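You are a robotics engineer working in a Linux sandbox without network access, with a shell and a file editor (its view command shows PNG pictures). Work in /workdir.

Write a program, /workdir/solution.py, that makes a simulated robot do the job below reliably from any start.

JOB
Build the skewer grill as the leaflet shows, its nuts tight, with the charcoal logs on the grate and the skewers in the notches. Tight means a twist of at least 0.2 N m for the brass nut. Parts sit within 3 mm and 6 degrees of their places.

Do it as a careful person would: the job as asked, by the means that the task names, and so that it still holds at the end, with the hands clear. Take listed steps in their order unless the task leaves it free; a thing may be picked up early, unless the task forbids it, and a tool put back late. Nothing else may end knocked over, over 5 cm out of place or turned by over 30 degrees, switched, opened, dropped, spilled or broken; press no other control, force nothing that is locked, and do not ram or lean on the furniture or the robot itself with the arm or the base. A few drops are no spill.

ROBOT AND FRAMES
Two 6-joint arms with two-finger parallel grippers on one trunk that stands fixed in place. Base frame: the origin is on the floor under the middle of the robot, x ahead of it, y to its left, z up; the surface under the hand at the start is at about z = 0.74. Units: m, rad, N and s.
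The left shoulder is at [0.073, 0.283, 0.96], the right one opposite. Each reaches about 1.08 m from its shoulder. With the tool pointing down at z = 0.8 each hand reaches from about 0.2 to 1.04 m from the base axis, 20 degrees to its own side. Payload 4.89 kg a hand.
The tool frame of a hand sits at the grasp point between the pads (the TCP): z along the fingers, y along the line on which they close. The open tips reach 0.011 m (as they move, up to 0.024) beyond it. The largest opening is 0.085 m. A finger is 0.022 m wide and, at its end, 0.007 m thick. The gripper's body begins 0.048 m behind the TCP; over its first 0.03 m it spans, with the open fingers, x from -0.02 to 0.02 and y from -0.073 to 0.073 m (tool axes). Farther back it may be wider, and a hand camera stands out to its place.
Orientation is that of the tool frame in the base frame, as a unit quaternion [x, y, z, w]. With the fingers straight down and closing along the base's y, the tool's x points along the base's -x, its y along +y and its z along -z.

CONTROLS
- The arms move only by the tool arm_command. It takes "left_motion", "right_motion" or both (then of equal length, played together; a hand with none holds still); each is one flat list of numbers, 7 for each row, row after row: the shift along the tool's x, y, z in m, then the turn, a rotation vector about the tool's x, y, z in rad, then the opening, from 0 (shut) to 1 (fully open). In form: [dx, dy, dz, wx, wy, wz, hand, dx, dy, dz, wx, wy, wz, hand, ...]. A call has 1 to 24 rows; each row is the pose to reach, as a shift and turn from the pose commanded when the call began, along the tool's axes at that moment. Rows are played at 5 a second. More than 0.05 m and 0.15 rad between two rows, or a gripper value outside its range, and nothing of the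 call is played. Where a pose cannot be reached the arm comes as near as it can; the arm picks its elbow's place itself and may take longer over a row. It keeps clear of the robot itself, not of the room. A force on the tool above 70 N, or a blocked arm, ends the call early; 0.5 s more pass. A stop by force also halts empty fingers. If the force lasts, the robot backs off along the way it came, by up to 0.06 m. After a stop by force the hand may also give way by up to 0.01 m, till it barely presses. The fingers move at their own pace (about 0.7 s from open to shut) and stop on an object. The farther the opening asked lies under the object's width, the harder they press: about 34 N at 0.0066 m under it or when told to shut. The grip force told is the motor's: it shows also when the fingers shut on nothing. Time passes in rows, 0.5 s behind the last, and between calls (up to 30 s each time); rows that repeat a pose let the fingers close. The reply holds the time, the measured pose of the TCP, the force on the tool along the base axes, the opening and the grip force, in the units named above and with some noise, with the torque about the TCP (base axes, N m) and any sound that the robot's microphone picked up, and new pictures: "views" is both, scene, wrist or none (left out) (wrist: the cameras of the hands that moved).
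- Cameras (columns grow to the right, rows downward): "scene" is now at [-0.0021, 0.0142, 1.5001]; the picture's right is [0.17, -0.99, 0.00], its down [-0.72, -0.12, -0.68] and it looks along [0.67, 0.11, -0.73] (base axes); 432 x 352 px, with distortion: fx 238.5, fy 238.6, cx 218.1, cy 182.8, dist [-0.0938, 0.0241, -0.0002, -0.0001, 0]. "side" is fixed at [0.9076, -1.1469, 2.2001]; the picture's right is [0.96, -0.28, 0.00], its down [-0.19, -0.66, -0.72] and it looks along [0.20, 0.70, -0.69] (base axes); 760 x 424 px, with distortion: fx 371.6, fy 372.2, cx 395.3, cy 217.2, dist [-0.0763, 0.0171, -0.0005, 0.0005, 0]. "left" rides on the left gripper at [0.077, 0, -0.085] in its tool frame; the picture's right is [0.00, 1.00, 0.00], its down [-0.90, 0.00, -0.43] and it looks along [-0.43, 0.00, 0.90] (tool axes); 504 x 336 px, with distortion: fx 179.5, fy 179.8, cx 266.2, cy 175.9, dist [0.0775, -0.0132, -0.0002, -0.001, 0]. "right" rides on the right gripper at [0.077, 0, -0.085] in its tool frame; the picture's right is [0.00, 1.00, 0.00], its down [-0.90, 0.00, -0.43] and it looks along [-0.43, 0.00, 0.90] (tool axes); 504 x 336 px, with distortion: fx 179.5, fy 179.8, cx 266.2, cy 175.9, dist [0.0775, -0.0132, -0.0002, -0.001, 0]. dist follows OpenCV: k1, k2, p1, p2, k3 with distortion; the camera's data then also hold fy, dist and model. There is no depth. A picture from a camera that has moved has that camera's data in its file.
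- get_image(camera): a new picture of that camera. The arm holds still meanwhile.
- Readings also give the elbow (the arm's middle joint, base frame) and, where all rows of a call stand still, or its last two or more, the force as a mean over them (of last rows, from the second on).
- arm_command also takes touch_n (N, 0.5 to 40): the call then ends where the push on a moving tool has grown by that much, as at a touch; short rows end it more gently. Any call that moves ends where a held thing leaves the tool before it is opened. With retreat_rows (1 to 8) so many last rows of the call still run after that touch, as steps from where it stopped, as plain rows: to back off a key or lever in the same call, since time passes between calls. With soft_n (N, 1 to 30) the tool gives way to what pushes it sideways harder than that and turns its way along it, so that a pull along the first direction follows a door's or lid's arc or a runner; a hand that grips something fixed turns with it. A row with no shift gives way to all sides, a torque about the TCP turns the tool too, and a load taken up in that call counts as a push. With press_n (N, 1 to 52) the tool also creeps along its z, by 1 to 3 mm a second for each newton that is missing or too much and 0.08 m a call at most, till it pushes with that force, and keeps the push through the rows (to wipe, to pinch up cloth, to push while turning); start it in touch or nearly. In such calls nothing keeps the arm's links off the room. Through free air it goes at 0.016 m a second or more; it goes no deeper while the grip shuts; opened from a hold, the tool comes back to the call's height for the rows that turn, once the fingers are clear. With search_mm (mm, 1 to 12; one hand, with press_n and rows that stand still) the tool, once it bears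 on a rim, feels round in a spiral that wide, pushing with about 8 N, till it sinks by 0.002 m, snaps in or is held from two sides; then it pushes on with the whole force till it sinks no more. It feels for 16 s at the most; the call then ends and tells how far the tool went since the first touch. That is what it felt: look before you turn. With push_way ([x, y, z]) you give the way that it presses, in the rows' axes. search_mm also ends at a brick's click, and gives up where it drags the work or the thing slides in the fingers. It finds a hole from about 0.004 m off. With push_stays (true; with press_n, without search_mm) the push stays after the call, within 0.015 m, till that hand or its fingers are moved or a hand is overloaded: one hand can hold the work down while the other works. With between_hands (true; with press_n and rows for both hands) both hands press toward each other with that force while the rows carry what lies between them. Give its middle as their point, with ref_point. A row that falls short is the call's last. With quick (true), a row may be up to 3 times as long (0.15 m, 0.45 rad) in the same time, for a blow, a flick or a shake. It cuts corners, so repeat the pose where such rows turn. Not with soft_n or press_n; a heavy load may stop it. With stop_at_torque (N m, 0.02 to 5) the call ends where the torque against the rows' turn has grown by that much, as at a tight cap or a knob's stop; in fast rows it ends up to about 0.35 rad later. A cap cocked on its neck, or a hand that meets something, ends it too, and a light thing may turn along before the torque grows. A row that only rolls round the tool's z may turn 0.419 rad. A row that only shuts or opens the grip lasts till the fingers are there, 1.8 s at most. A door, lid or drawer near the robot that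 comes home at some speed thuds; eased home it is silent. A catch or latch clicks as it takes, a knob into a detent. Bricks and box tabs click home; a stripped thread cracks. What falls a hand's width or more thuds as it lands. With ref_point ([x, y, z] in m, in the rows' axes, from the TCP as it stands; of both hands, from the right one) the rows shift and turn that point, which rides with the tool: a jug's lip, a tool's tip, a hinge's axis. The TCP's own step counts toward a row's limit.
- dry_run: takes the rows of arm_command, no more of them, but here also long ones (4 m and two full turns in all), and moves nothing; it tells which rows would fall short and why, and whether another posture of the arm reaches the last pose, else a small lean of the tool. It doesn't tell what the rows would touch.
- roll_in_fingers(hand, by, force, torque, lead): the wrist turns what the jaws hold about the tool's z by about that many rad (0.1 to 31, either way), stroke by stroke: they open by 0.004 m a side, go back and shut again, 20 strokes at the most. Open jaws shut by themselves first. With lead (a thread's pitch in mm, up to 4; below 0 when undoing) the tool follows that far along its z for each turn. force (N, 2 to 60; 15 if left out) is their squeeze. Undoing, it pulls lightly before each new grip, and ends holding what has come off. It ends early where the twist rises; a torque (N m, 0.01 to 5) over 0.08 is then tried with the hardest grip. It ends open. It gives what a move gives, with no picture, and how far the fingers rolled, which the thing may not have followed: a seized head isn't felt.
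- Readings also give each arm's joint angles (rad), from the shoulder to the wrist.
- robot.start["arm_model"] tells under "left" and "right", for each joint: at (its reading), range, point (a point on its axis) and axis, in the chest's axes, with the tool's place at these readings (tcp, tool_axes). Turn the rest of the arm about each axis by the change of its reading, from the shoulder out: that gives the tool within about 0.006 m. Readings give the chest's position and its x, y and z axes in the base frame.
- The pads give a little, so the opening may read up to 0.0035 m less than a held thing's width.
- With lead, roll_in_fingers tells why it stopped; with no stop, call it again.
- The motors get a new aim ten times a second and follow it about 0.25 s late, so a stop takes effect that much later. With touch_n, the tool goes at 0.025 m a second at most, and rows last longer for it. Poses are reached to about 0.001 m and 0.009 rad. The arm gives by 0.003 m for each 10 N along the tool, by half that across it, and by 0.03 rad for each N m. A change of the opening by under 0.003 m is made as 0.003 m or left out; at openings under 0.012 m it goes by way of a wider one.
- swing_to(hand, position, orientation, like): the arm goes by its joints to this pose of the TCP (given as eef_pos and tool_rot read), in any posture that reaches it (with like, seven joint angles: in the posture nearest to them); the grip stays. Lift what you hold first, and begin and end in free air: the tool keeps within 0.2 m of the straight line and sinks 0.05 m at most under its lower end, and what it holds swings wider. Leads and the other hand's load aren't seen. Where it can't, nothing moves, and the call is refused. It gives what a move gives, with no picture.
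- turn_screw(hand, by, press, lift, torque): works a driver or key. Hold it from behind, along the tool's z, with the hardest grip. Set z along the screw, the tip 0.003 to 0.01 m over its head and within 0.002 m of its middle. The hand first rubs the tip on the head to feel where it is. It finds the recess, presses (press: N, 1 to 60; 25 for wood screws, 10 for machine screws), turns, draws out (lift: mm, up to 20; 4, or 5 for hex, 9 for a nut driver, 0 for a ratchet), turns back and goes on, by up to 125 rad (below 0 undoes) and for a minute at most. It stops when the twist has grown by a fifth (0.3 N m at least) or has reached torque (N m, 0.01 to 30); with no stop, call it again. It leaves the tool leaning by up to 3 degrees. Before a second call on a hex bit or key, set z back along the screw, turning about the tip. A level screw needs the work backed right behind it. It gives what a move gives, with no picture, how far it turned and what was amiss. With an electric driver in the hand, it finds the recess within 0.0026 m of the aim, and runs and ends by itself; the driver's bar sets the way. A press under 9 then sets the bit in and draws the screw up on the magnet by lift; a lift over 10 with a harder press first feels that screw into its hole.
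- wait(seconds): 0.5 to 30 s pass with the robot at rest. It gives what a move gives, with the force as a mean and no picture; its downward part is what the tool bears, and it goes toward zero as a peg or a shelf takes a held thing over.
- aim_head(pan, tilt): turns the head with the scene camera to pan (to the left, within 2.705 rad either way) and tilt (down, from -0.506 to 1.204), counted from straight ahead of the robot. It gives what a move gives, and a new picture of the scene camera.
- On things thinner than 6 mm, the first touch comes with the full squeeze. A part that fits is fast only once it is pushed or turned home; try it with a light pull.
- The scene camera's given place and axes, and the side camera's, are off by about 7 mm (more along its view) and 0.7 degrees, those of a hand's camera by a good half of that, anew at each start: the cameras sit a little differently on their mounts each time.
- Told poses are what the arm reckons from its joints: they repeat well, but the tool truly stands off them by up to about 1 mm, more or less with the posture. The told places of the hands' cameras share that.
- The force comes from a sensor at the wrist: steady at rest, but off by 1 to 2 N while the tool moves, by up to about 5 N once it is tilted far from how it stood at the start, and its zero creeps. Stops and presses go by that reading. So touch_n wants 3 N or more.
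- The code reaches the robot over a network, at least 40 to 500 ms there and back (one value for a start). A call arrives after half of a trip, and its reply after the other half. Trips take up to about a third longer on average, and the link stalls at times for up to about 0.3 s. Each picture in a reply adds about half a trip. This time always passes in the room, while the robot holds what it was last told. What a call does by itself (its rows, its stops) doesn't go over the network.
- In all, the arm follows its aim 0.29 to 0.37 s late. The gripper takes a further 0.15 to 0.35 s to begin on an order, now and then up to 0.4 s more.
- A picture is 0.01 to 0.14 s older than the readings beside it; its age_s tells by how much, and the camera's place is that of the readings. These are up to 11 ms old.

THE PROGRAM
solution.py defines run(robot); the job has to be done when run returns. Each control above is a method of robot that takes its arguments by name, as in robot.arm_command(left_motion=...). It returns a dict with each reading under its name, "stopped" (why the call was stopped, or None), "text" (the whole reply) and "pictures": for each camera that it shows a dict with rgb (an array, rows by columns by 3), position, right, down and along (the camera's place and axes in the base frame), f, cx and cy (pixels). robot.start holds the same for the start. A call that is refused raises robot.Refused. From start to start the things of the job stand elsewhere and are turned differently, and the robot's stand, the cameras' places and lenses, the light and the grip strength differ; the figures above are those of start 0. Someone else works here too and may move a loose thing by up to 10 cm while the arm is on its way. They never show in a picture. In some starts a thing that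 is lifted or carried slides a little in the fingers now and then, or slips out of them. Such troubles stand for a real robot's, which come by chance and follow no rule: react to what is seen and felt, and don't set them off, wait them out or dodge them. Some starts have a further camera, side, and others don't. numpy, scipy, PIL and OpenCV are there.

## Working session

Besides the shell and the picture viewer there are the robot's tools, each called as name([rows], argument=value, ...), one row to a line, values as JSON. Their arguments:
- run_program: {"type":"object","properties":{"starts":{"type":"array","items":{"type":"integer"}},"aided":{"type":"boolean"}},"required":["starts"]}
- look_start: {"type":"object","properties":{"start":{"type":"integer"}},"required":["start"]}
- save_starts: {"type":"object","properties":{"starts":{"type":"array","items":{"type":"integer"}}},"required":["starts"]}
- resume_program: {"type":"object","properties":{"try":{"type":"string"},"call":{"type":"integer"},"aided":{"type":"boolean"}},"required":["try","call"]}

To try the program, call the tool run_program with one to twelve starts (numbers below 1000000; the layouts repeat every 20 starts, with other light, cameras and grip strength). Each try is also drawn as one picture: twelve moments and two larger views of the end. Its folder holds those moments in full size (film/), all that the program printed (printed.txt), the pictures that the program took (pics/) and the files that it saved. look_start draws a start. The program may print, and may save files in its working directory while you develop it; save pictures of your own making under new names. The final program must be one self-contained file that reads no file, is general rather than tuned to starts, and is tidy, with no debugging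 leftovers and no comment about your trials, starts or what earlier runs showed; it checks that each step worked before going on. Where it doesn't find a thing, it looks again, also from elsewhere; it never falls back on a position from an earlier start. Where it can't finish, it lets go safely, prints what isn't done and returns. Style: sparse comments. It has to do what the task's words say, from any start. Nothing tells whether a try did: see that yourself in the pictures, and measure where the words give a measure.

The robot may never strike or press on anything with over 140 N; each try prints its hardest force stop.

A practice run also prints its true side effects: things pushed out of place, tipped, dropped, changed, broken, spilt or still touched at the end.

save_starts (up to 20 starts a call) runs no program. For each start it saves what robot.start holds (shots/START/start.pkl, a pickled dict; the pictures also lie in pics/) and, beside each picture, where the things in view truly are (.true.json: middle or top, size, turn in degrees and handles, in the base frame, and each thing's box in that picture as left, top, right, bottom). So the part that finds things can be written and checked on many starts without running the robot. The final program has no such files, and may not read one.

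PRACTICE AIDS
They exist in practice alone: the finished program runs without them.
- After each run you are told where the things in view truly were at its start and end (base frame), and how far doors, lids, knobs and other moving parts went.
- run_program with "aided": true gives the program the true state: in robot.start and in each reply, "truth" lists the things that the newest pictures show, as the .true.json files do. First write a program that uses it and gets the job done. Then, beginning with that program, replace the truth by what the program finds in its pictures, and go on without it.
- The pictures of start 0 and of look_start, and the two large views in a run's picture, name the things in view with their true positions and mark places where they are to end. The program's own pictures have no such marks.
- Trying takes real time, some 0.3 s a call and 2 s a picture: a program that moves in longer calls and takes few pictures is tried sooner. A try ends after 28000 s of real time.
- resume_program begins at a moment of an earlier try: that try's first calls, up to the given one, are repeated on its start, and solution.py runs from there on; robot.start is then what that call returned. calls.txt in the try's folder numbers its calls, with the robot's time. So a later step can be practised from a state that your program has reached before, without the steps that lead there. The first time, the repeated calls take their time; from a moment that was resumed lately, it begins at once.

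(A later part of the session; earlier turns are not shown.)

View /workdir/view/a.png

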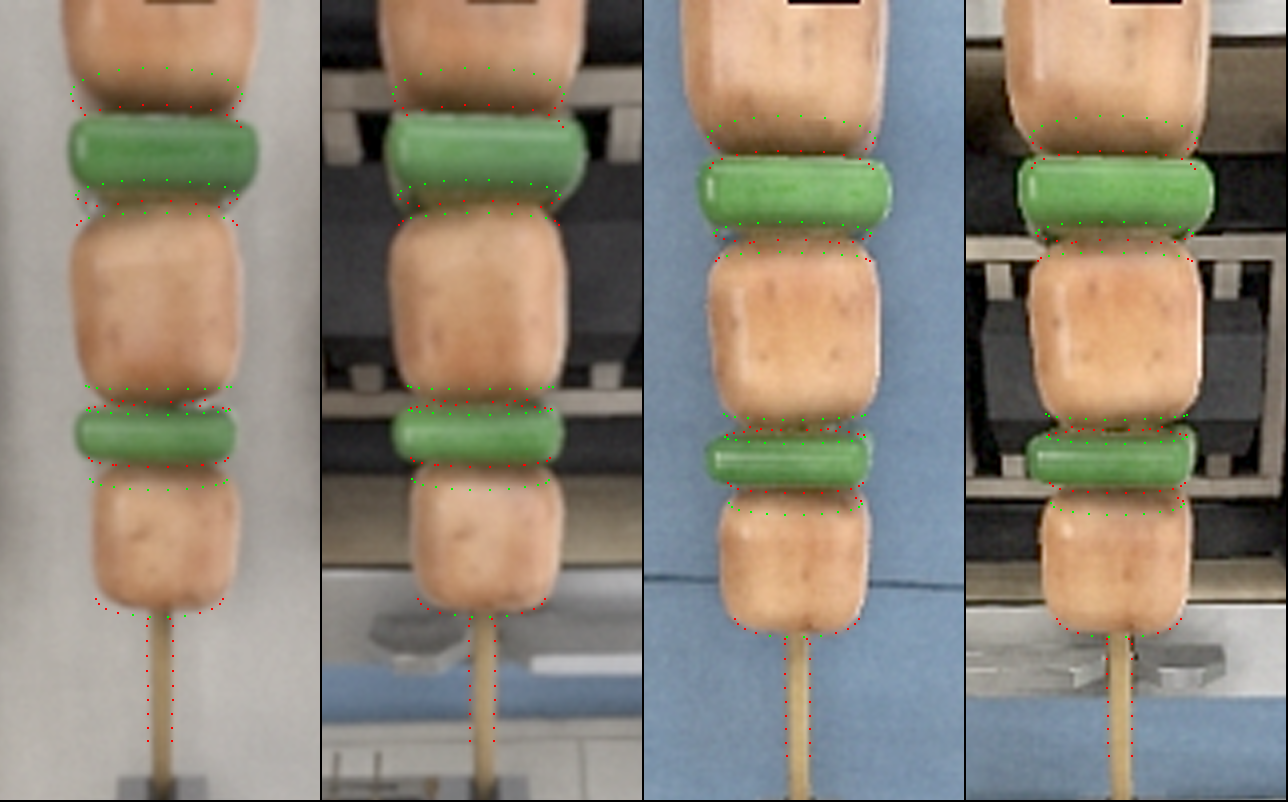

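```bash
cd /workdir && ls -la . src dev && wc -l src/*
```

```text
.:
total 132
drwxr-xr-x  9 agent agent  4096 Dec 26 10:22 .
drwxr-xr-x 22 root  root   4096 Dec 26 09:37 ..
-rw-r--r--  1 agent agent   335 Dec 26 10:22 build.py
drwxr-xr-x  4 agent agent  4096 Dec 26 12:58 dev
-rw-r--r--  1 agent agent  1274 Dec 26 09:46 geo.py
-rw-r--r--  1 agent agent   665 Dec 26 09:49 grid.py
-rw-r--r--  1 agent agent   758 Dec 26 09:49 leaf.py
-rw-r--r--  1 agent agent   450 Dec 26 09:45 mont.py
drwxr-xr-x  2 agent agent  4096 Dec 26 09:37 pics
drwxr-xr-x 34 agent agent  4096 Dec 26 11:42 runs
drwxr-xr-x 28 agent agent  4096 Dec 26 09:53 shots
-rw-r--r--  1 agent agent 67924 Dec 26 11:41 solution.py
drwxr-xr-x  2 agent agent  4096 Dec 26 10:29 src
drwxr-xr-x  3 agent agent  4096 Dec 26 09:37 start0
-rw-r--r--  1 agent agent   270 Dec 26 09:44 up.py
drwxr-xr-x  2 agent agent  4096 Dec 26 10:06 view

dev:
total 28228
drwxr-xr-x 4 agent agent     4096 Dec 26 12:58 .
drwxr-xr-x 9 agent agent     4096 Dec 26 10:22 ..
-rw-r--r-- 1 agent agent     1306 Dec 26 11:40 a.txt
-rw-r--r-- 1 agent agent     1519 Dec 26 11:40 b.txt
-rw-r--r-- 1 agent agent     2232 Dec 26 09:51 ba.py
-rw-r--r-- 1 agent agent     2581 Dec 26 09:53 ba2.py
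-rw-r--r-- 1 agent agent     1571 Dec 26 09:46 base0.py
-rw-r--r-- 1 agent agent     2217 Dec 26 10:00 base1.py
-rw-r--r-- 1 agent agent     4576 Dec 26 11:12 cache_008_start0.pkl
-rw-r--r-- 1 agent agent     4576 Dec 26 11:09 cache_008_start2.pkl
-rw-r--r-- 1 agent agent     4576 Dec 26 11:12 cache_008_start3.pkl
-rw-r--r-- 1 agent agent     4576 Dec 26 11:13 cache_008_start5.pkl
-rw-r--r-- 1 agent agent   775328 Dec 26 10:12 cols.pkl
-rw-r--r-- 1 agent agent      551 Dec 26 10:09 data.py
-rw-r--r-- 1 agent agent      598 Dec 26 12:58 ed.py
-rw-r--r-- 1 agent agent     4217 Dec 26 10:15 fit0.pkl
-rw-r--r-- 1 agent agent     4217 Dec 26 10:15 fit1.pkl
-rw-r--r-- 1 agent agent     4217 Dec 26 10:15 fit10.pkl
-rw-r--r-- 1 agent agent     4217 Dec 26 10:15 fit11.pkl
-rw-r--r-- 1 agent agent     4217 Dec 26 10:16 fit12.pkl
-rw-r--r-- 1 agent agent     4217 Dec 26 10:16 fit13.pkl
-rw-r--r-- 1 agent agent     4217 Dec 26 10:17 fit14.pkl
-rw-r--r-- 1 agent agent     4217 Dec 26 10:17 fit15.pkl
-rw-r--r-- 1 agent agent     4217 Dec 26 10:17 fit16.pkl
-rw-r--r-- 1 agent agent     4217 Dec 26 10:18 fit17.pkl
-rw-r--r-- 1 agent agent     4217 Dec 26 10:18 fit18.pkl
-rw-r--r-- 1 agent agent     4217 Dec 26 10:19 fit19.pkl
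-rw-r--r-- 1 agent agent     4217 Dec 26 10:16 fit2.pkl
-rw-r--r-- 1 agent agent     4217 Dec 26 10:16 fit3.pkl
-rw-r--r-- 1 agent agent     4217 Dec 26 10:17 fit4.pkl
-rw-r--r-- 1 agent agent     4217 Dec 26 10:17 fit5.pkl
-rw-r--r-- 1 agent agent     4217 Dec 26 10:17 fit6.pkl
-rw-r--r-- 1 agent agent     4217 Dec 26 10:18 fit7.pkl
-rw-r--r-- 1 agent agent     4217 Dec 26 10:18 fit8.pkl
-rw-r--r-- 1 agent agent     4217 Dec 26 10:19 fit9.pkl
-rw-r--r-- 1 agent agent    59457 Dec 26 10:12 fits.pkl
-rw-r--r-- 1 agent agent     2548 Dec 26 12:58 footer.py
-rw-r--r-- 1 agent agent  6114188 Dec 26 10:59 held_008_start0.pkl
-rw-r--r-- 1 agent agent  6114179 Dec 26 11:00 held_008_start2.pkl
-rw-r--r-- 1 agent agent 15289454 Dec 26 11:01 held_008_start5.pkl
-rw-r--r-- 1 agent agent     6154 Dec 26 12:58 lib.py
-rw-r--r-- 1 agent agent     1522 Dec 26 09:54 rect.py
-rw-r--r-- 1 agent agent     1612 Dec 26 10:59 replay.py
-rw-r--r-- 1 agent agent     1278 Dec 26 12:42 snap.py
drwxr-xr-x 2 agent agent     4096 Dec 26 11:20 src_v1
drwxr-xr-x 2 agent agent     4096 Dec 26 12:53 src_v2
-rw-r--r-- 1 agent agent     4122 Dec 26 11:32 state0.pkl
-rw-r--r-- 1 agent agent     4122 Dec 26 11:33 state1.pkl
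-rw-r--r-- 1 agent agent     4122 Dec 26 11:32 state10.pkl
-rw-r--r-- 1 agent agent     4122 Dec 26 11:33 state11.pkl
-rw-r--r-- 1 agent agent     4122 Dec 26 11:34 state12.pkl
-rw-r--r-- 1 agent agent     4122 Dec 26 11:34 state13.pkl
-rw-r--r-- 1 agent agent     4122 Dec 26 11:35 state14.pkl
-rw-r--r-- 1 agent agent     4122 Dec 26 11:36 state15.pkl
-rw-r--r-- 1 agent agent     4122 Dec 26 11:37 state16.pkl
-rw-r--r-- 1 agent agent     4122 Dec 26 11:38 state17.pkl
-rw-r--r-- 1 agent agent     4122 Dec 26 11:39 state18.pkl
-rw-r--r-- 1 agent agent     4122 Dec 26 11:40 state19.pkl
-rw-r--r-- 1 agent agent     4122 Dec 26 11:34 state2.pkl
-rw-r--r-- 1 agent agent     4122 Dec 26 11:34 state3.pkl
-rw-r--r-- 1 agent agent     4122 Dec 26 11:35 state4.pkl
-rw-r--r-- 1 agent agent     4122 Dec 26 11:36 state5.pkl
-rw-r--r-- 1 agent agent     4122 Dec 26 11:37 state6.pkl
-rw-r--r-- 1 agent agent     4122 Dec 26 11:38 state7.pkl
-rw-r--r-- 1 agent agent     4122 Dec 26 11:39 state8.pkl
-rw-r--r-- 1 agent agent     4122 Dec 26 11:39 state9.pkl
-rw-r--r-- 1 agent agent      404 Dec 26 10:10 t1.py
-rw-r--r-- 1 agent agent      656 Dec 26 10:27 t10.py
-rw-r--r-- 1 agent agent     2172 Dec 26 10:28 t11.py
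-rw-r--r-- 1 agent agent      618 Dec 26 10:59 t12.py
-rw-r--r-- 1 agent agent      356 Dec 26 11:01 t13.py
-rw-r--r-- 1 agent agent      942 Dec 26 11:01 t14.py
-rw-r--r-- 1 agent agent      908 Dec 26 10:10 t2.py
-rw-r--r-- 1 agent agent     1064 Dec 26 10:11 t3.py
-rw-r--r-- 1 agent agent     2750 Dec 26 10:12 t4.py
-rw-r--r-- 1 agent agent      931 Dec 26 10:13 t5.py
-rw-r--r-- 1 agent agent      793 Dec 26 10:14 t6.py
-rw-r--r-- 1 agent agent     1346 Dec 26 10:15 t7.py
-rw-r--r-- 1 agent agent     1679 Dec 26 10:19 t8.py
-rw-r--r-- 1 agent agent      938 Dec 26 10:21 t9.py
-rw-r--r-- 1 agent agent     1492 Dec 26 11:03 u1.py
-rw-r--r-- 1 agent agent     1297 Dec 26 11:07 u2.py
-rw-r--r-- 1 agent agent      396 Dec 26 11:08 u3.py
-rw-r--r-- 1 agent agent     1136 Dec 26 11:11 u4.py
-rw-r--r-- 1 agent agent     1012 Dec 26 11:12 u5.py
-rw-r--r-- 1 agent agent     1382 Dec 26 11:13 u6.py
-rw-r--r-- 1 agent agent     1317 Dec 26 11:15 u7.py
-rw-r--r-- 1 agent agent     2470 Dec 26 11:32 u8.py
-rw-r--r-- 1 agent agent      664 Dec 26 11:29 u9.py
-rw-r--r-- 1 agent agent      245 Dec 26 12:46 v1.py
-rw-r--r-- 1 agent agent      334 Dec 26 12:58 v2.py
-rw-r--r-- 1 agent agent     1048 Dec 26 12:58 v3.py
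-rw-r--r-- 1 agent agent      215 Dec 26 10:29 x1.py

src:
total 88
drwxr-xr-x 2 agent agent  4096 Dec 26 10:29 .
drwxr-xr-x 9 agent agent  4096 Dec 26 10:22 ..
-rw-r--r-- 1 agent agent  9603 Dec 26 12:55 10_shapes.py
-rw-r--r-- 1 agent agent  9639 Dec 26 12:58 20_views.py
-rw-r--r-- 1 agent agent 10238 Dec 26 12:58 30_find.py
-rw-r--r-- 1 agent agent  7073 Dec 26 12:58 40_arm.py
-rw-r--r-- 1 agent agent 33642 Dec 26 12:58 50_job.py
  228 src/10_shapes.py
  206 src/20_views.py
  184 src/30_find.py
  164 src/40_arm.py
  638 src/50_job.py
 1420 total
```

```bash
cd /workdir && cat src/00* src/10_shapes.py src/20_views.py
```

```text
"""Builds the skewer grill: grate, logs, bricks, rails, nuts and skewers, in the leaflet's order."""
import collections
import itertools

import cv2
import numpy as np
from scipy.linalg import block_diag
from scipy.spatial import ConvexHull
from scipy.spatial.transform import Rotation

MM = 0.001
TABLE = 0.74
QUARTER = np.pi / 2


def pose(xyz=(0, 0, 0), yaw=0.0, pitch=0.0, roll=0.0):
    T = np.eye(4)
    T[:3, :3] = Rotation.from_euler('ZYX', [yaw, pitch, roll]).as_matrix()
    T[:3, 3] = xyz
    return T


def inv(T):
    out = np.eye(4)
    out[:3, :3] = T[:3, :3].T
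    out[:3, 3] = -T[:3, 3] @ T[:3, :3]
    return out


def apply(T, points):
    return np.asarray(points) @ T[:3, :3].T + T[:3, 3]


def twist(x):
    T = np.eye(4)
    T[:3, :3] = Rotation.from_rotvec(x[3:]).as_matrix()
    T[:3, 3] = x[:3]
    return T


def untwist(T):
    return np.r_[T[:3, 3], Rotation.from_matrix(T[:3, :3]).as_rotvec()]


def raised(T, dz):
    return pose((0, 0, dz)) @ T


def yaw_of(T):
    return np.arctan2(T[1, 0], T[0, 0])


def wrap(angle, period=2 * np.pi):
    return (angle + period / 2) % period - period / 2


def unit(v):
    return v / (np.linalg.norm(v, axis=-1, keepdims=True) + 1e-12)


# ---------------------------------------------------------------- shapes, in mm

def box(x, y, z):
    return np.array(list(itertools.product(x, y, z)), float)


def prism(radius, ends, sides=16, axis=2, phase=0.0):
    a = phase + np.arange(sides) * 2 * np.pi / sides
    points = np.array([(radius * np.cos(t), radius * np.sin(t), e) for t in a for e in ends])
    return np.roll(points, axis + 1, axis=1)


def mirrored(solids, x=(1, -1), y=(1, -1)):
    return [s * (a, b, 1) for s in solids for a in x for b in y]


class Shape:
    """A union of convex solids, with points along the edges that a camera can see. A hole is a pose and a radius."""

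    def __init__(self, solids, holes=(), step=2.5, useful=lambda points, tangents: True):
        self.solids, self.holes = [s * MM for s in solids], holes
        hulls = [ConvexHull(s) for s in self.solids]
        faces = [np.unique(h.equations.round(7), axis=0) for h in hulls]
        most = max(map(len, faces))
        self.planes = np.array([f[np.arange(most) % len(f)] for f in faces])
        self.corners = np.vstack(self.solids)
        self.low, self.high = self.corners.min(0), self.corners.max(0)
        self.middle = (self.low + self.high) / 2
        self.radius = np.linalg.norm(self.corners - self.middle, axis=1).max()
        edges = np.array([e for h in hulls for e in self.edges_of(h, step * MM)])
        p, n1, n2 = edges[:, 0], edges[:, 2], edges[:, 3]
        cos = (n1 * n2).sum(1, keepdims=True)
        for way in (unit(n1 + n2), unit(n1 - n2 * cos) - 0.1 * n2, unit(n2 - n1 * cos) - 0.1 * n1):
            edges[self.depth(p + 0.2 * MM * way) > 0, 1] = 0
        spokes = [(T @ pose(yaw=t), radius) for T, radius in holes for t in np.arange(16) * np.pi / 8]
        rims = [[apply(T, (radius, 0, 0)) * MM, T[:3, 1], T[:3, 2], T[:3, 2]] for T, radius in spokes]
        smooth = np.r_[cos[:, 0] > 0.8, np.zeros(len(rims), bool)]
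        edges = np.concatenate([edges, np.reshape(rims, (-1, 4, 3))])
        keep = edges[:, 1].any(1) & useful(edges[:, 0] / MM, edges[:, 1])
        self.points, self.tangents, self.n1, self.n2 = edges[keep].transpose(1, 0, 2)
        self.smooth = smooth[keep]
        volume = np.array([h.volume for h in hulls])
        random = np.random.default_rng(0)
        self.inner = np.array([random.dirichlet(np.full(len(self.solids[k]), 1.5 / len(self.solids[k]))) @ self.solids[k] * 0.9
                               + self.solids[k].mean(0) * 0.1 for k in random.choice(len(hulls), 150, p=volume / volume.sum())])

    @staticmethod
    def edges_of(hull, step):
        for i, corners in enumerate(hull.simplices):
            for k, j in enumerate(hull.neighbors[i]):
                n1, n2 = hull.equations[i, :3], hull.equations[j, :3]
                if j > i and n1 @ n2 < 0.9999:
                    a, b = hull.points[np.delete(corners, k)]
                    count = max(1, round(np.linalg.norm(b - a) / step))
                    for t in (np.arange(count) + 0.5) / count:
                        yield a + (b - a) * t, unit(b - a), n1, n2

    def depth(self, points):
        """How far each point lies inside; below zero for points outside."""
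        return -(self.planes[..., :3] @ points.T + self.planes[..., 3:]).max(1).min(0)

    def lowest(self, T):
        return apply(T, self.corners)[:, 2].min()

    def hides(self, eye, points, margin=0.0):
        planes = self.planes.astype(np.float32)
        rays = (points - eye).astype(np.float32)
        slope = planes[..., :3] @ rays.T
        t = (margin - planes[..., :3] @ eye - planes[..., 3]).astype(np.float32)[..., None] / np.where(slope == 0, 1e-9, slope)
        enter = np.where(slope < 0, t, 0).max(1)
        leave = np.where(slope >= 0, t, 1).min(1)
        return (enter < np.minimum(leave, 1) - 1e-4).any(0)


BOARD, FLOOR, KERB, POST, STUD = 8.0, 29.0, 37.0, 89.0, 106.0
STUD_U, STUD_V = 135.2, 58.0
NOTCHES = (-69, -23, 23, 69)


def frame_shape():
    u0, u1, v0, v1, up = 122.8, 147.5, 45.6, 70.4, (FLOOR, POST)
    corner = [box((u0, u1), (v0, v1), up), prism(3, (POST, STUD)) + (STUD_U, STUD_V, 0),
              box((u0 - 8, u0), (v0, v0 + 2), up), box((u0 - 8, u0), (v1 - 2, v1), up),
              box((u0, u0 + 2), (v0 - 8, v0), up), box((u1 - 2, u1), (v0 - 8, v0), up)]
    side = [box((-4, 4), (v0, v1), up), box((-12, 12), (v0, v0 + 2), up), box((-12, 12), (v1 - 2, v1), up),
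            box((-117.5, 117.5), (31, 33.8), (FLOOR, KERB))]
    end = [box((114.6, 117.5), (-31, 31), (FLOOR, KERB))]
    plate = box((-u1, u1), (-v1, v1), (FLOOR - 4, FLOOR))
    return Shape([plate] + mirrored(corner) + mirrored(side, x=(1,)) + mirrored(end, y=(1,)), step=3)


def grate_shape():
    bars = [box((u - 2.85, u + 2.85), (-24, 24), (10, 18)) for u in np.linspace(-109.65, 109.65, 17)]
    return Shape(mirrored([box((-112.5, 112.5), (24, 29), (0, 18))], x=(1,)) + bars, step=4)


def brick_shape(length):
    corner = np.array([(length / 2 - 1.5 + 1.5 * np.cos(t), 7.5 + 1.5 * np.sin(t), z) for t in np.linspace(0, QUARTER, 4) for z in (0, 60)])
    return Shape([np.vstack(mirrored([corner]))])


def rail_shape():
    fin = (-2.05, 2.05)
    teeth = [(-92, -86.5, -77.5, -71.5)] + [(u - 20.5, u - 14.5, u + 14.5, u + 20.5) for u in (-46, 0, 46)] + [(71.5, 77.5, 86.5, 92)]
    solids = [np.vstack([box((a, d), fin, (12,)), box((b, c), fin, (22,))]) for a, b, c, d in teeth]
    solids += [box((-148, 148), (-11, 11), (0, 5)), box((-92, 92), fin, (5, 12))]
    return Shape(solids, holes=[(pose((s * STUD_U, 0, 5)), 3.9) for s in (1, -1)])


def skewer_shape():
    """The point lies toward +x. The food turns and squashes, so only its edges across the stick count."""
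    def turned(*rings):
        return np.vstack([prism(radius, ends, 12, 0) for radius, ends in rings]) + (0, 0, 11)

    meat = [turned((6.5, (u - 10, u + 10)), (9.8, (u - 8.5, u + 8.5)), (11, (u - 5, u + 5))) for u in (-28.5, 0, 28.5)]
    pepper = [turned((9.8, (u - 3, u + 3)), (11, (u - 1.5, u + 1.5))) for u in (-14.25, 14.25)]
    return Shape([turned((2, (-100, 88)), (0.4, (100,)))] + meat + pepper,
                 useful=lambda p, t: (abs(p[:, 0]) > 40) | (abs(t[:, 0]) < 0.1) & (np.hypot(p[:, 1], p[:, 2] - 11) < 10))


def log_shape():
    return Shape([prism(16.1, (-30, 30), 6, 0) + (0, 0, 14)], holes=[(pose((30 * s, 0, 14), pitch=s * QUARTER), 4.9) for s in (1, -1)])


def nut_shape():
    return Shape([prism(12.5, (3.5, 14.2), 24), prism(7, (0, 3.5), 16)], holes=[(pose((0, 0, 14.2)), 3.35), (pose(pitch=np.pi), 3.35)])


def laid(shape, pitch=0.0, roll=0.0):
    """The same shape, resting on another of its sides."""
    turn = pose(pitch=pitch, roll=roll)
    low, high = (f(apply(turn, shape.corners / MM), axis=0) for f in (np.min, np.max))
    T = pose((*-(low + high)[:2] / 2, -low[2])) @ turn
    return Shape([apply(T, s / MM) for s in shape.solids], [(T @ hole, radius) for hole, radius in shape.holes])


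UPRIGHT, ON_SIDE, ON_END, UPSIDE_DOWN = 'upright', 'on its side', 'on end', 'upside down'

SHAPES = {kind: {UPRIGHT: shape} for kind, shape in {
    'leaflet': Shape([np.vstack([box((-210, 210), (0, 1), (5,)), box((-210, 210), (152, 153), (268,))])], step=10),
    'board': Shape([box((-113, 113), (-113, 113), (0, BOARD))], step=6),
    'frame': frame_shape(),
    'grate': grate_shape(),
    'log': log_shape(),
    'long brick': brick_shape(116),
    'short brick': brick_shape(89),
    'rail': rail_shape(),
    'nut': nut_shape(),
    'skewer': skewer_shape(),
}.items()}
for kind_, rest_, turn_ in [('log', ON_END, (QUARTER, 0)), ('nut', ON_SIDE, (QUARTER, 0)), ('nut', UPSIDE_DOWN, (np.pi, 0)),
                            ('long brick', ON_SIDE, (0, QUARTER)), ('long brick', ON_END, (QUARTER, 0)),
                            ('short brick', ON_SIDE, (0, QUARTER)), ('short brick', ON_END, (QUARTER, 0)),
                            ('rail', ON_SIDE, (0, 2.06)), ('grate', UPSIDE_DOWN, (0, np.pi))]:
    SHAPES[kind_][rest_] = laid(SHAPES[kind_][UPRIGHT], *turn_)


class Thing:
    def __init__(self, kind, T, rest=UPRIGHT):
        self.kind, self.rest, self.shape, self.T = kind, rest, SHAPES[kind][rest], T

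    @property
    def middle(self):
        return apply(self.T, self.shape.middle)

    def footprint(self):
        corners = apply(self.T, box(*zip(self.shape.low, self.shape.high)))
        return cv2.convexHull(corners[:, :2].astype(np.float32))[:, 0]


# ---------------------------------------------------------------- the gripper, in its tool frame

STROKE = 0.0852


def tip_reach(opening):
    return 0.011 + np.sqrt(0.0575 ** 2 - (opening / 2 - 0.0057) ** 2) - 0.044


def finger_solids(opening):
    h, tip = opening / 2 / MM, tip_reach(opening) / MM
    pad = box((-11, 11), (h, h + 7), (tip - 38, tip))
    back = np.vstack([box((-11, 11), (h + 2, h + 7.5), (tip - 4,)), box((-13.5, 13.5), (h + 2, h + 12.5), (tip - 12, tip - 44))])
    link = np.vstack([box((-20, 20), (h + 4, h + 14), (tip - 38,)), box((-20, 20), (h - 2, h + 33), (tip - 50,)),
                      box((-20, 20), (5, 73), (-90,)), box((-14, 14), (64 + h / 5,), (-70,))])
    return mirrored([pad, back, link], x=(1,))


PALM = [box((-30, 30), (-38, 38), (-95, -56)), prism(39, (-200, -90), 12)]
HOUSINGS = [box((63, 99), (-21, 21), (-124, -80)), box((-60, -30), (-25, 25), (-130, -78))]


# ---------------------------------------------------------------- pictures

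class Camera:
    """A hand camera: its told place on the tool, and how it truly sits against that."""

    def __init__(self, mount):
        self.mount, self.error = mount, np.eye(4)
        self.blue = None


class View:
    def __init__(self, camera, picture, tool, opening):
        self.camera, self.tool, self.opening = camera, tool, opening
        self.told = tool @ camera.mount
        self.rgb = np.asarray(picture['rgb'], np.uint8)
        self.focal = np.array([picture['f'], picture.get('fy', picture['f'])])
        self.centre = np.array([picture['cx'], picture['cy']])
        self.dist = np.asarray(picture.get('dist', np.zeros(5)), float)
        self.size = np.array(self.rgb.shape[1::-1])
        self.free = np.zeros(self.rgb.shape[:2], np.uint8)
        self.free[3:-3, 3:-3] = 1
        for solid in finger_solids(opening) + PALM[:1]:
            outline = self.outline(apply(tool, solid * MM))
            cv2.fillConvexPoly(self.free, outline, 0)
            cv2.polylines(self.free, [outline], True, 0, 7)

    @property
    def T(self):
        return self.told @ self.camera.error

    def project(self, points):
        c = apply(inv(self.T), points)
        xy = c[..., :2] / np.maximum(c[..., 2:], 1e-3)
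        x, y, r2 = xy[..., 0], xy[..., 1], (xy ** 2).sum(-1)
        k1, k2, p1, p2, k3 = self.dist
        r2 = np.minimum(r2, 3.5)
        gain = 1 + r2 * (k1 + r2 * (k2 + r2 * k3))
        near = r2 < 3.5
        bent = np.stack([x * gain + near * (2 * p1 * x * y + p2 * (r2 + 2 * x * x)),
                         y * gain + near * (2 * p2 * x * y + p1 * (r2 + 2 * y * y))], -1)
        return np.clip(bent * self.focal + self.centre, -5000, 5000)

    def outline(self, corners):
        steps = np.linspace(0, 1, 5)[:, None, None, None]
        points = (corners[:, None] * steps + corners[None] * (1 - steps)).reshape(-1, 3)
        points = points[apply(inv(self.T), points)[:, 2] > 0.004]
        if len(points) < 3:
            return np.full((1, 1, 2), -100, np.int32)
        return cv2.convexHull(self.project(points).round().astype(np.int32))

    def shows(self, pixels):
        at = np.clip(pixels.round().astype(int), 0, self.size - 1)
        return self.free[at[..., 1], at[..., 0]] > 0

    def gradient(self):
        image = cv2.GaussianBlur(np.sqrt(self.rgb.astype(np.float32) + 25), (0, 0), 0.6)
        return [cv2.Sobel(image, -1, *d, ksize=3, scale=1 / 8) for d in ((1, 0), (0, 1))]


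def camera_pose(picture):
    u, _, v = np.linalg.svd(np.array([picture['right'], picture['down'], picture['along']], float).T)
    T = pose(picture['position'])
    T[:3, :3] = u @ v
    return T


def sample(image, pixels, how=cv2.INTER_LINEAR):
    pixels = pixels.astype(np.float32)
    return cv2.remap(image, pixels[..., 0], pixels[..., 1], how, borderMode=cv2.BORDER_REPLICATE)


def hidden_from(eye, points, things, own=None):
    hidden, rays = np.zeros(len(points), bool), points - eye
    for thing in things:
        to = thing.middle - eye
        along = np.clip(rays @ to / (rays ** 2).sum(1), 0, 1)
        close = ~hidden & (np.linalg.norm(rays * along[:, None] - to, axis=1) < thing.shape.radius + 0.004)
        if close.any():
            back = inv(thing.T)
            hidden[close] = thing.shape.hides(apply(back, eye), apply(back, points[close]), -0.1 * MM if thing is own else 0.3 * MM)
    return hidden


def unhidden(view, points, things, own=None):
    seen = view.shows(view.project(points))
    seen[seen] = ~hidden_from(view.T[:3, 3], points[seen], things, own)
    return seen


# ---------------------------------------------------------------- fitting shapes to the edges in pictures

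def leeway(x=0.01, y=0.01, z=0.01, roll=1e-5, pitch=1e-5, yaw=1e-5, about=(0, 0, 0)):
    """How far a fit may move a thing along its own axes (mm) and turn it about a point, as an information matrix."""
    S = np.diag([x * MM, y * MM, z * MM, roll, pitch, yaw])
    S[:3, 3:] = np.cross(about, S[3:, 3:]).T
    return np.linalg.inv(S @ S.T)


ON_TABLE = leeway(50, 50, yaw=1)
ASKEW = leeway(20, 20, 10, 0.1, 0.1, 0.5)
ON_MOUNT = leeway(6, 6, 8, 0.01, 0.01, 0.01)

# How far from the model's edges the picture is searched, round by round: pixels.
FINE, ROUGH, WIDE = (3, 3, 2, 2, 1.5, 1, 1, 1), (5, 4, 3, 2, 2, 1.5, 1, 1), (8, 6, 5, 4, 3, 3, 2, 2, 1.5, 1, 1, 1)


class Edges:
    """The edge points of one thing that one view should show."""

    def __init__(self, thing, view, gradient, others):
        self.thing, self.view, self.gradient = thing, view, gradient
        shape = thing.shape
        toward = apply(inv(thing.T), view.T[:3, 3]) - shape.points
        f1, f2 = (shape.n1 * toward).sum(1) > 0, (shape.n2 * toward).sum(1) > 0
        index = np.flatnonzero((f1 != f2) | (f1 & f2 & ~shape.smooth))
        index = index[unhidden(view, apply(thing.T, shape.points[index]), others, thing)]
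        self.points, self.tangents, self.rim = shape.points[index], shape.tangents[index], (f1 != f2)[index]

    def measure(self, reach):
        T = self.thing.T
        return nearest_edges(self.view, self.gradient, apply(T, self.points), self.tangents @ T[:3, :3].T, reach)


def nearest_edges(view, gradient, points, tangents, reach):
    """Per point: its place, pixels per metre of shift, pixels to the edge found, and a weight."""
    at = view.project(points)
    J = (view.project(points[:, None] + np.eye(3) * 1e-5) - at[:, None]) / 1e-5
    tangent = np.einsum('nij,ni->nj', J, tangents)
    normal = unit(tangent)[:, ::-1] * (1, -1)
    steps = np.arange(-2 * reach - 1, 2 * reach + 1.1, 0.5)
    pixels = at[:, None] + normal[:, None] * steps[:, None]
    strength = across(gradient, pixels, normal[:, None])
    a, b, c = strength[:, :-2], strength[:, 1:-1], strength[:, 2:]
    score = (b >= a) * (b > c) * np.sqrt(b) * np.exp(-0.5 * (steps[1:-1] / reach) ** 2) * view.shows(pixels[:, 1:-1])
    best = np.arange(len(at)), score.argmax(1)
    a, b, c = a[best], b[best], c[best]
    offset = steps[1:-1][best[1]] + 0.25 * (a - c) / np.minimum(a - 2 * b + c, -1e-6)
    weight = (score[best] > 0) * b ** 2 / (b ** 2 + 0.6 ** 2) * np.minimum(np.linalg.norm(tangent, axis=1) * 0.0025, 1.5)
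    return points, np.einsum('nij,nj->ni', J, normal), offset * (weight > 0), weight


def across(gradient, pixels, normal):
    gx, gy = (sample(g, pixels, cv2.INTER_CUBIC) for g in gradient)
    return np.linalg.norm(gx * normal[..., :1] + gy * normal[..., 1:], axis=-1)


def fit(things, views, others=(), slack=ON_TABLE, reaches=FINE, cameras=(), riders=()):
    """Moves the things, and the cameras named, till their edges lie on those of the pictures. Riders go with the first thing."""
    movers = [*things, *cameras]
    began = [t.T for t in things]
    seats = {rider: inv(things[0].T) @ rider.T for rider in riders}
    prior = block_diag(*[slack] * len(things), *[ON_MOUNT] * len(cameras))
    scene = [*things] + [t for t in others if t not in things]
    gradients = [v.gradient() for v in views]
    for turn, reach in enumerate(reaches):
        if turn % 4 == 0:
            sets = [Edges(t, v, g, scene) for t in (*things, *riders) for v, g in zip(views, gradients)]
            sets = [e for e in sets if len(e.points) > 3]
        rows = []
        for e in sets:
            points, g, offset, weight = e.measure(reach)
            weight = weight * np.where(e.rim, 1, 0.5) * np.where(points[:, 2] < TABLE + 0.002, 0.3, 1)
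            mover = things[0] if e.thing in seats else e.thing
            blocks = [(mover, mover.T, 1)] + [(e.view.camera, e.view.T, -1)] * (e.view.camera in cameras)
            J = np.hstack([s * np.hstack([g @ T[:3, :3], np.cross(points - T[:3, 3], g) @ T[:3, :3]]) for _, T, s in blocks])
            rows.append((np.concatenate([6 * movers.index(m) + np.arange(6) for m, _, _ in blocks]), J, offset, weight))
        drift = np.concatenate([untwist(inv(T) @ t.T) for t, T in zip(things, began)] + [untwist(c.error) for c in cameras])
        step = np.zeros(len(prior))
        for _ in range(4):
            H, b = prior.copy(), -prior @ drift
            for index, J, offset, weight in rows:
                w = weight / (1 + ((offset - J @ step[index]) / (0.4 * reach)) ** 2)
                H[np.ix_(index, index)] += (J.T * w) @ J
                b[index] += (J.T * w) @ offset
            step = np.linalg.solve(H, b)
        for mover, x in zip(movers, step.reshape(-1, 6)):
            if mover in things:
                mover.T = mover.T @ twist(x)
            else:
                mover.error = mover.error @ twist(x)
        for rider, seat in seats.items():
            rider.T = things[0].T @ seatcat: 'src/00*': No such file or directory
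```

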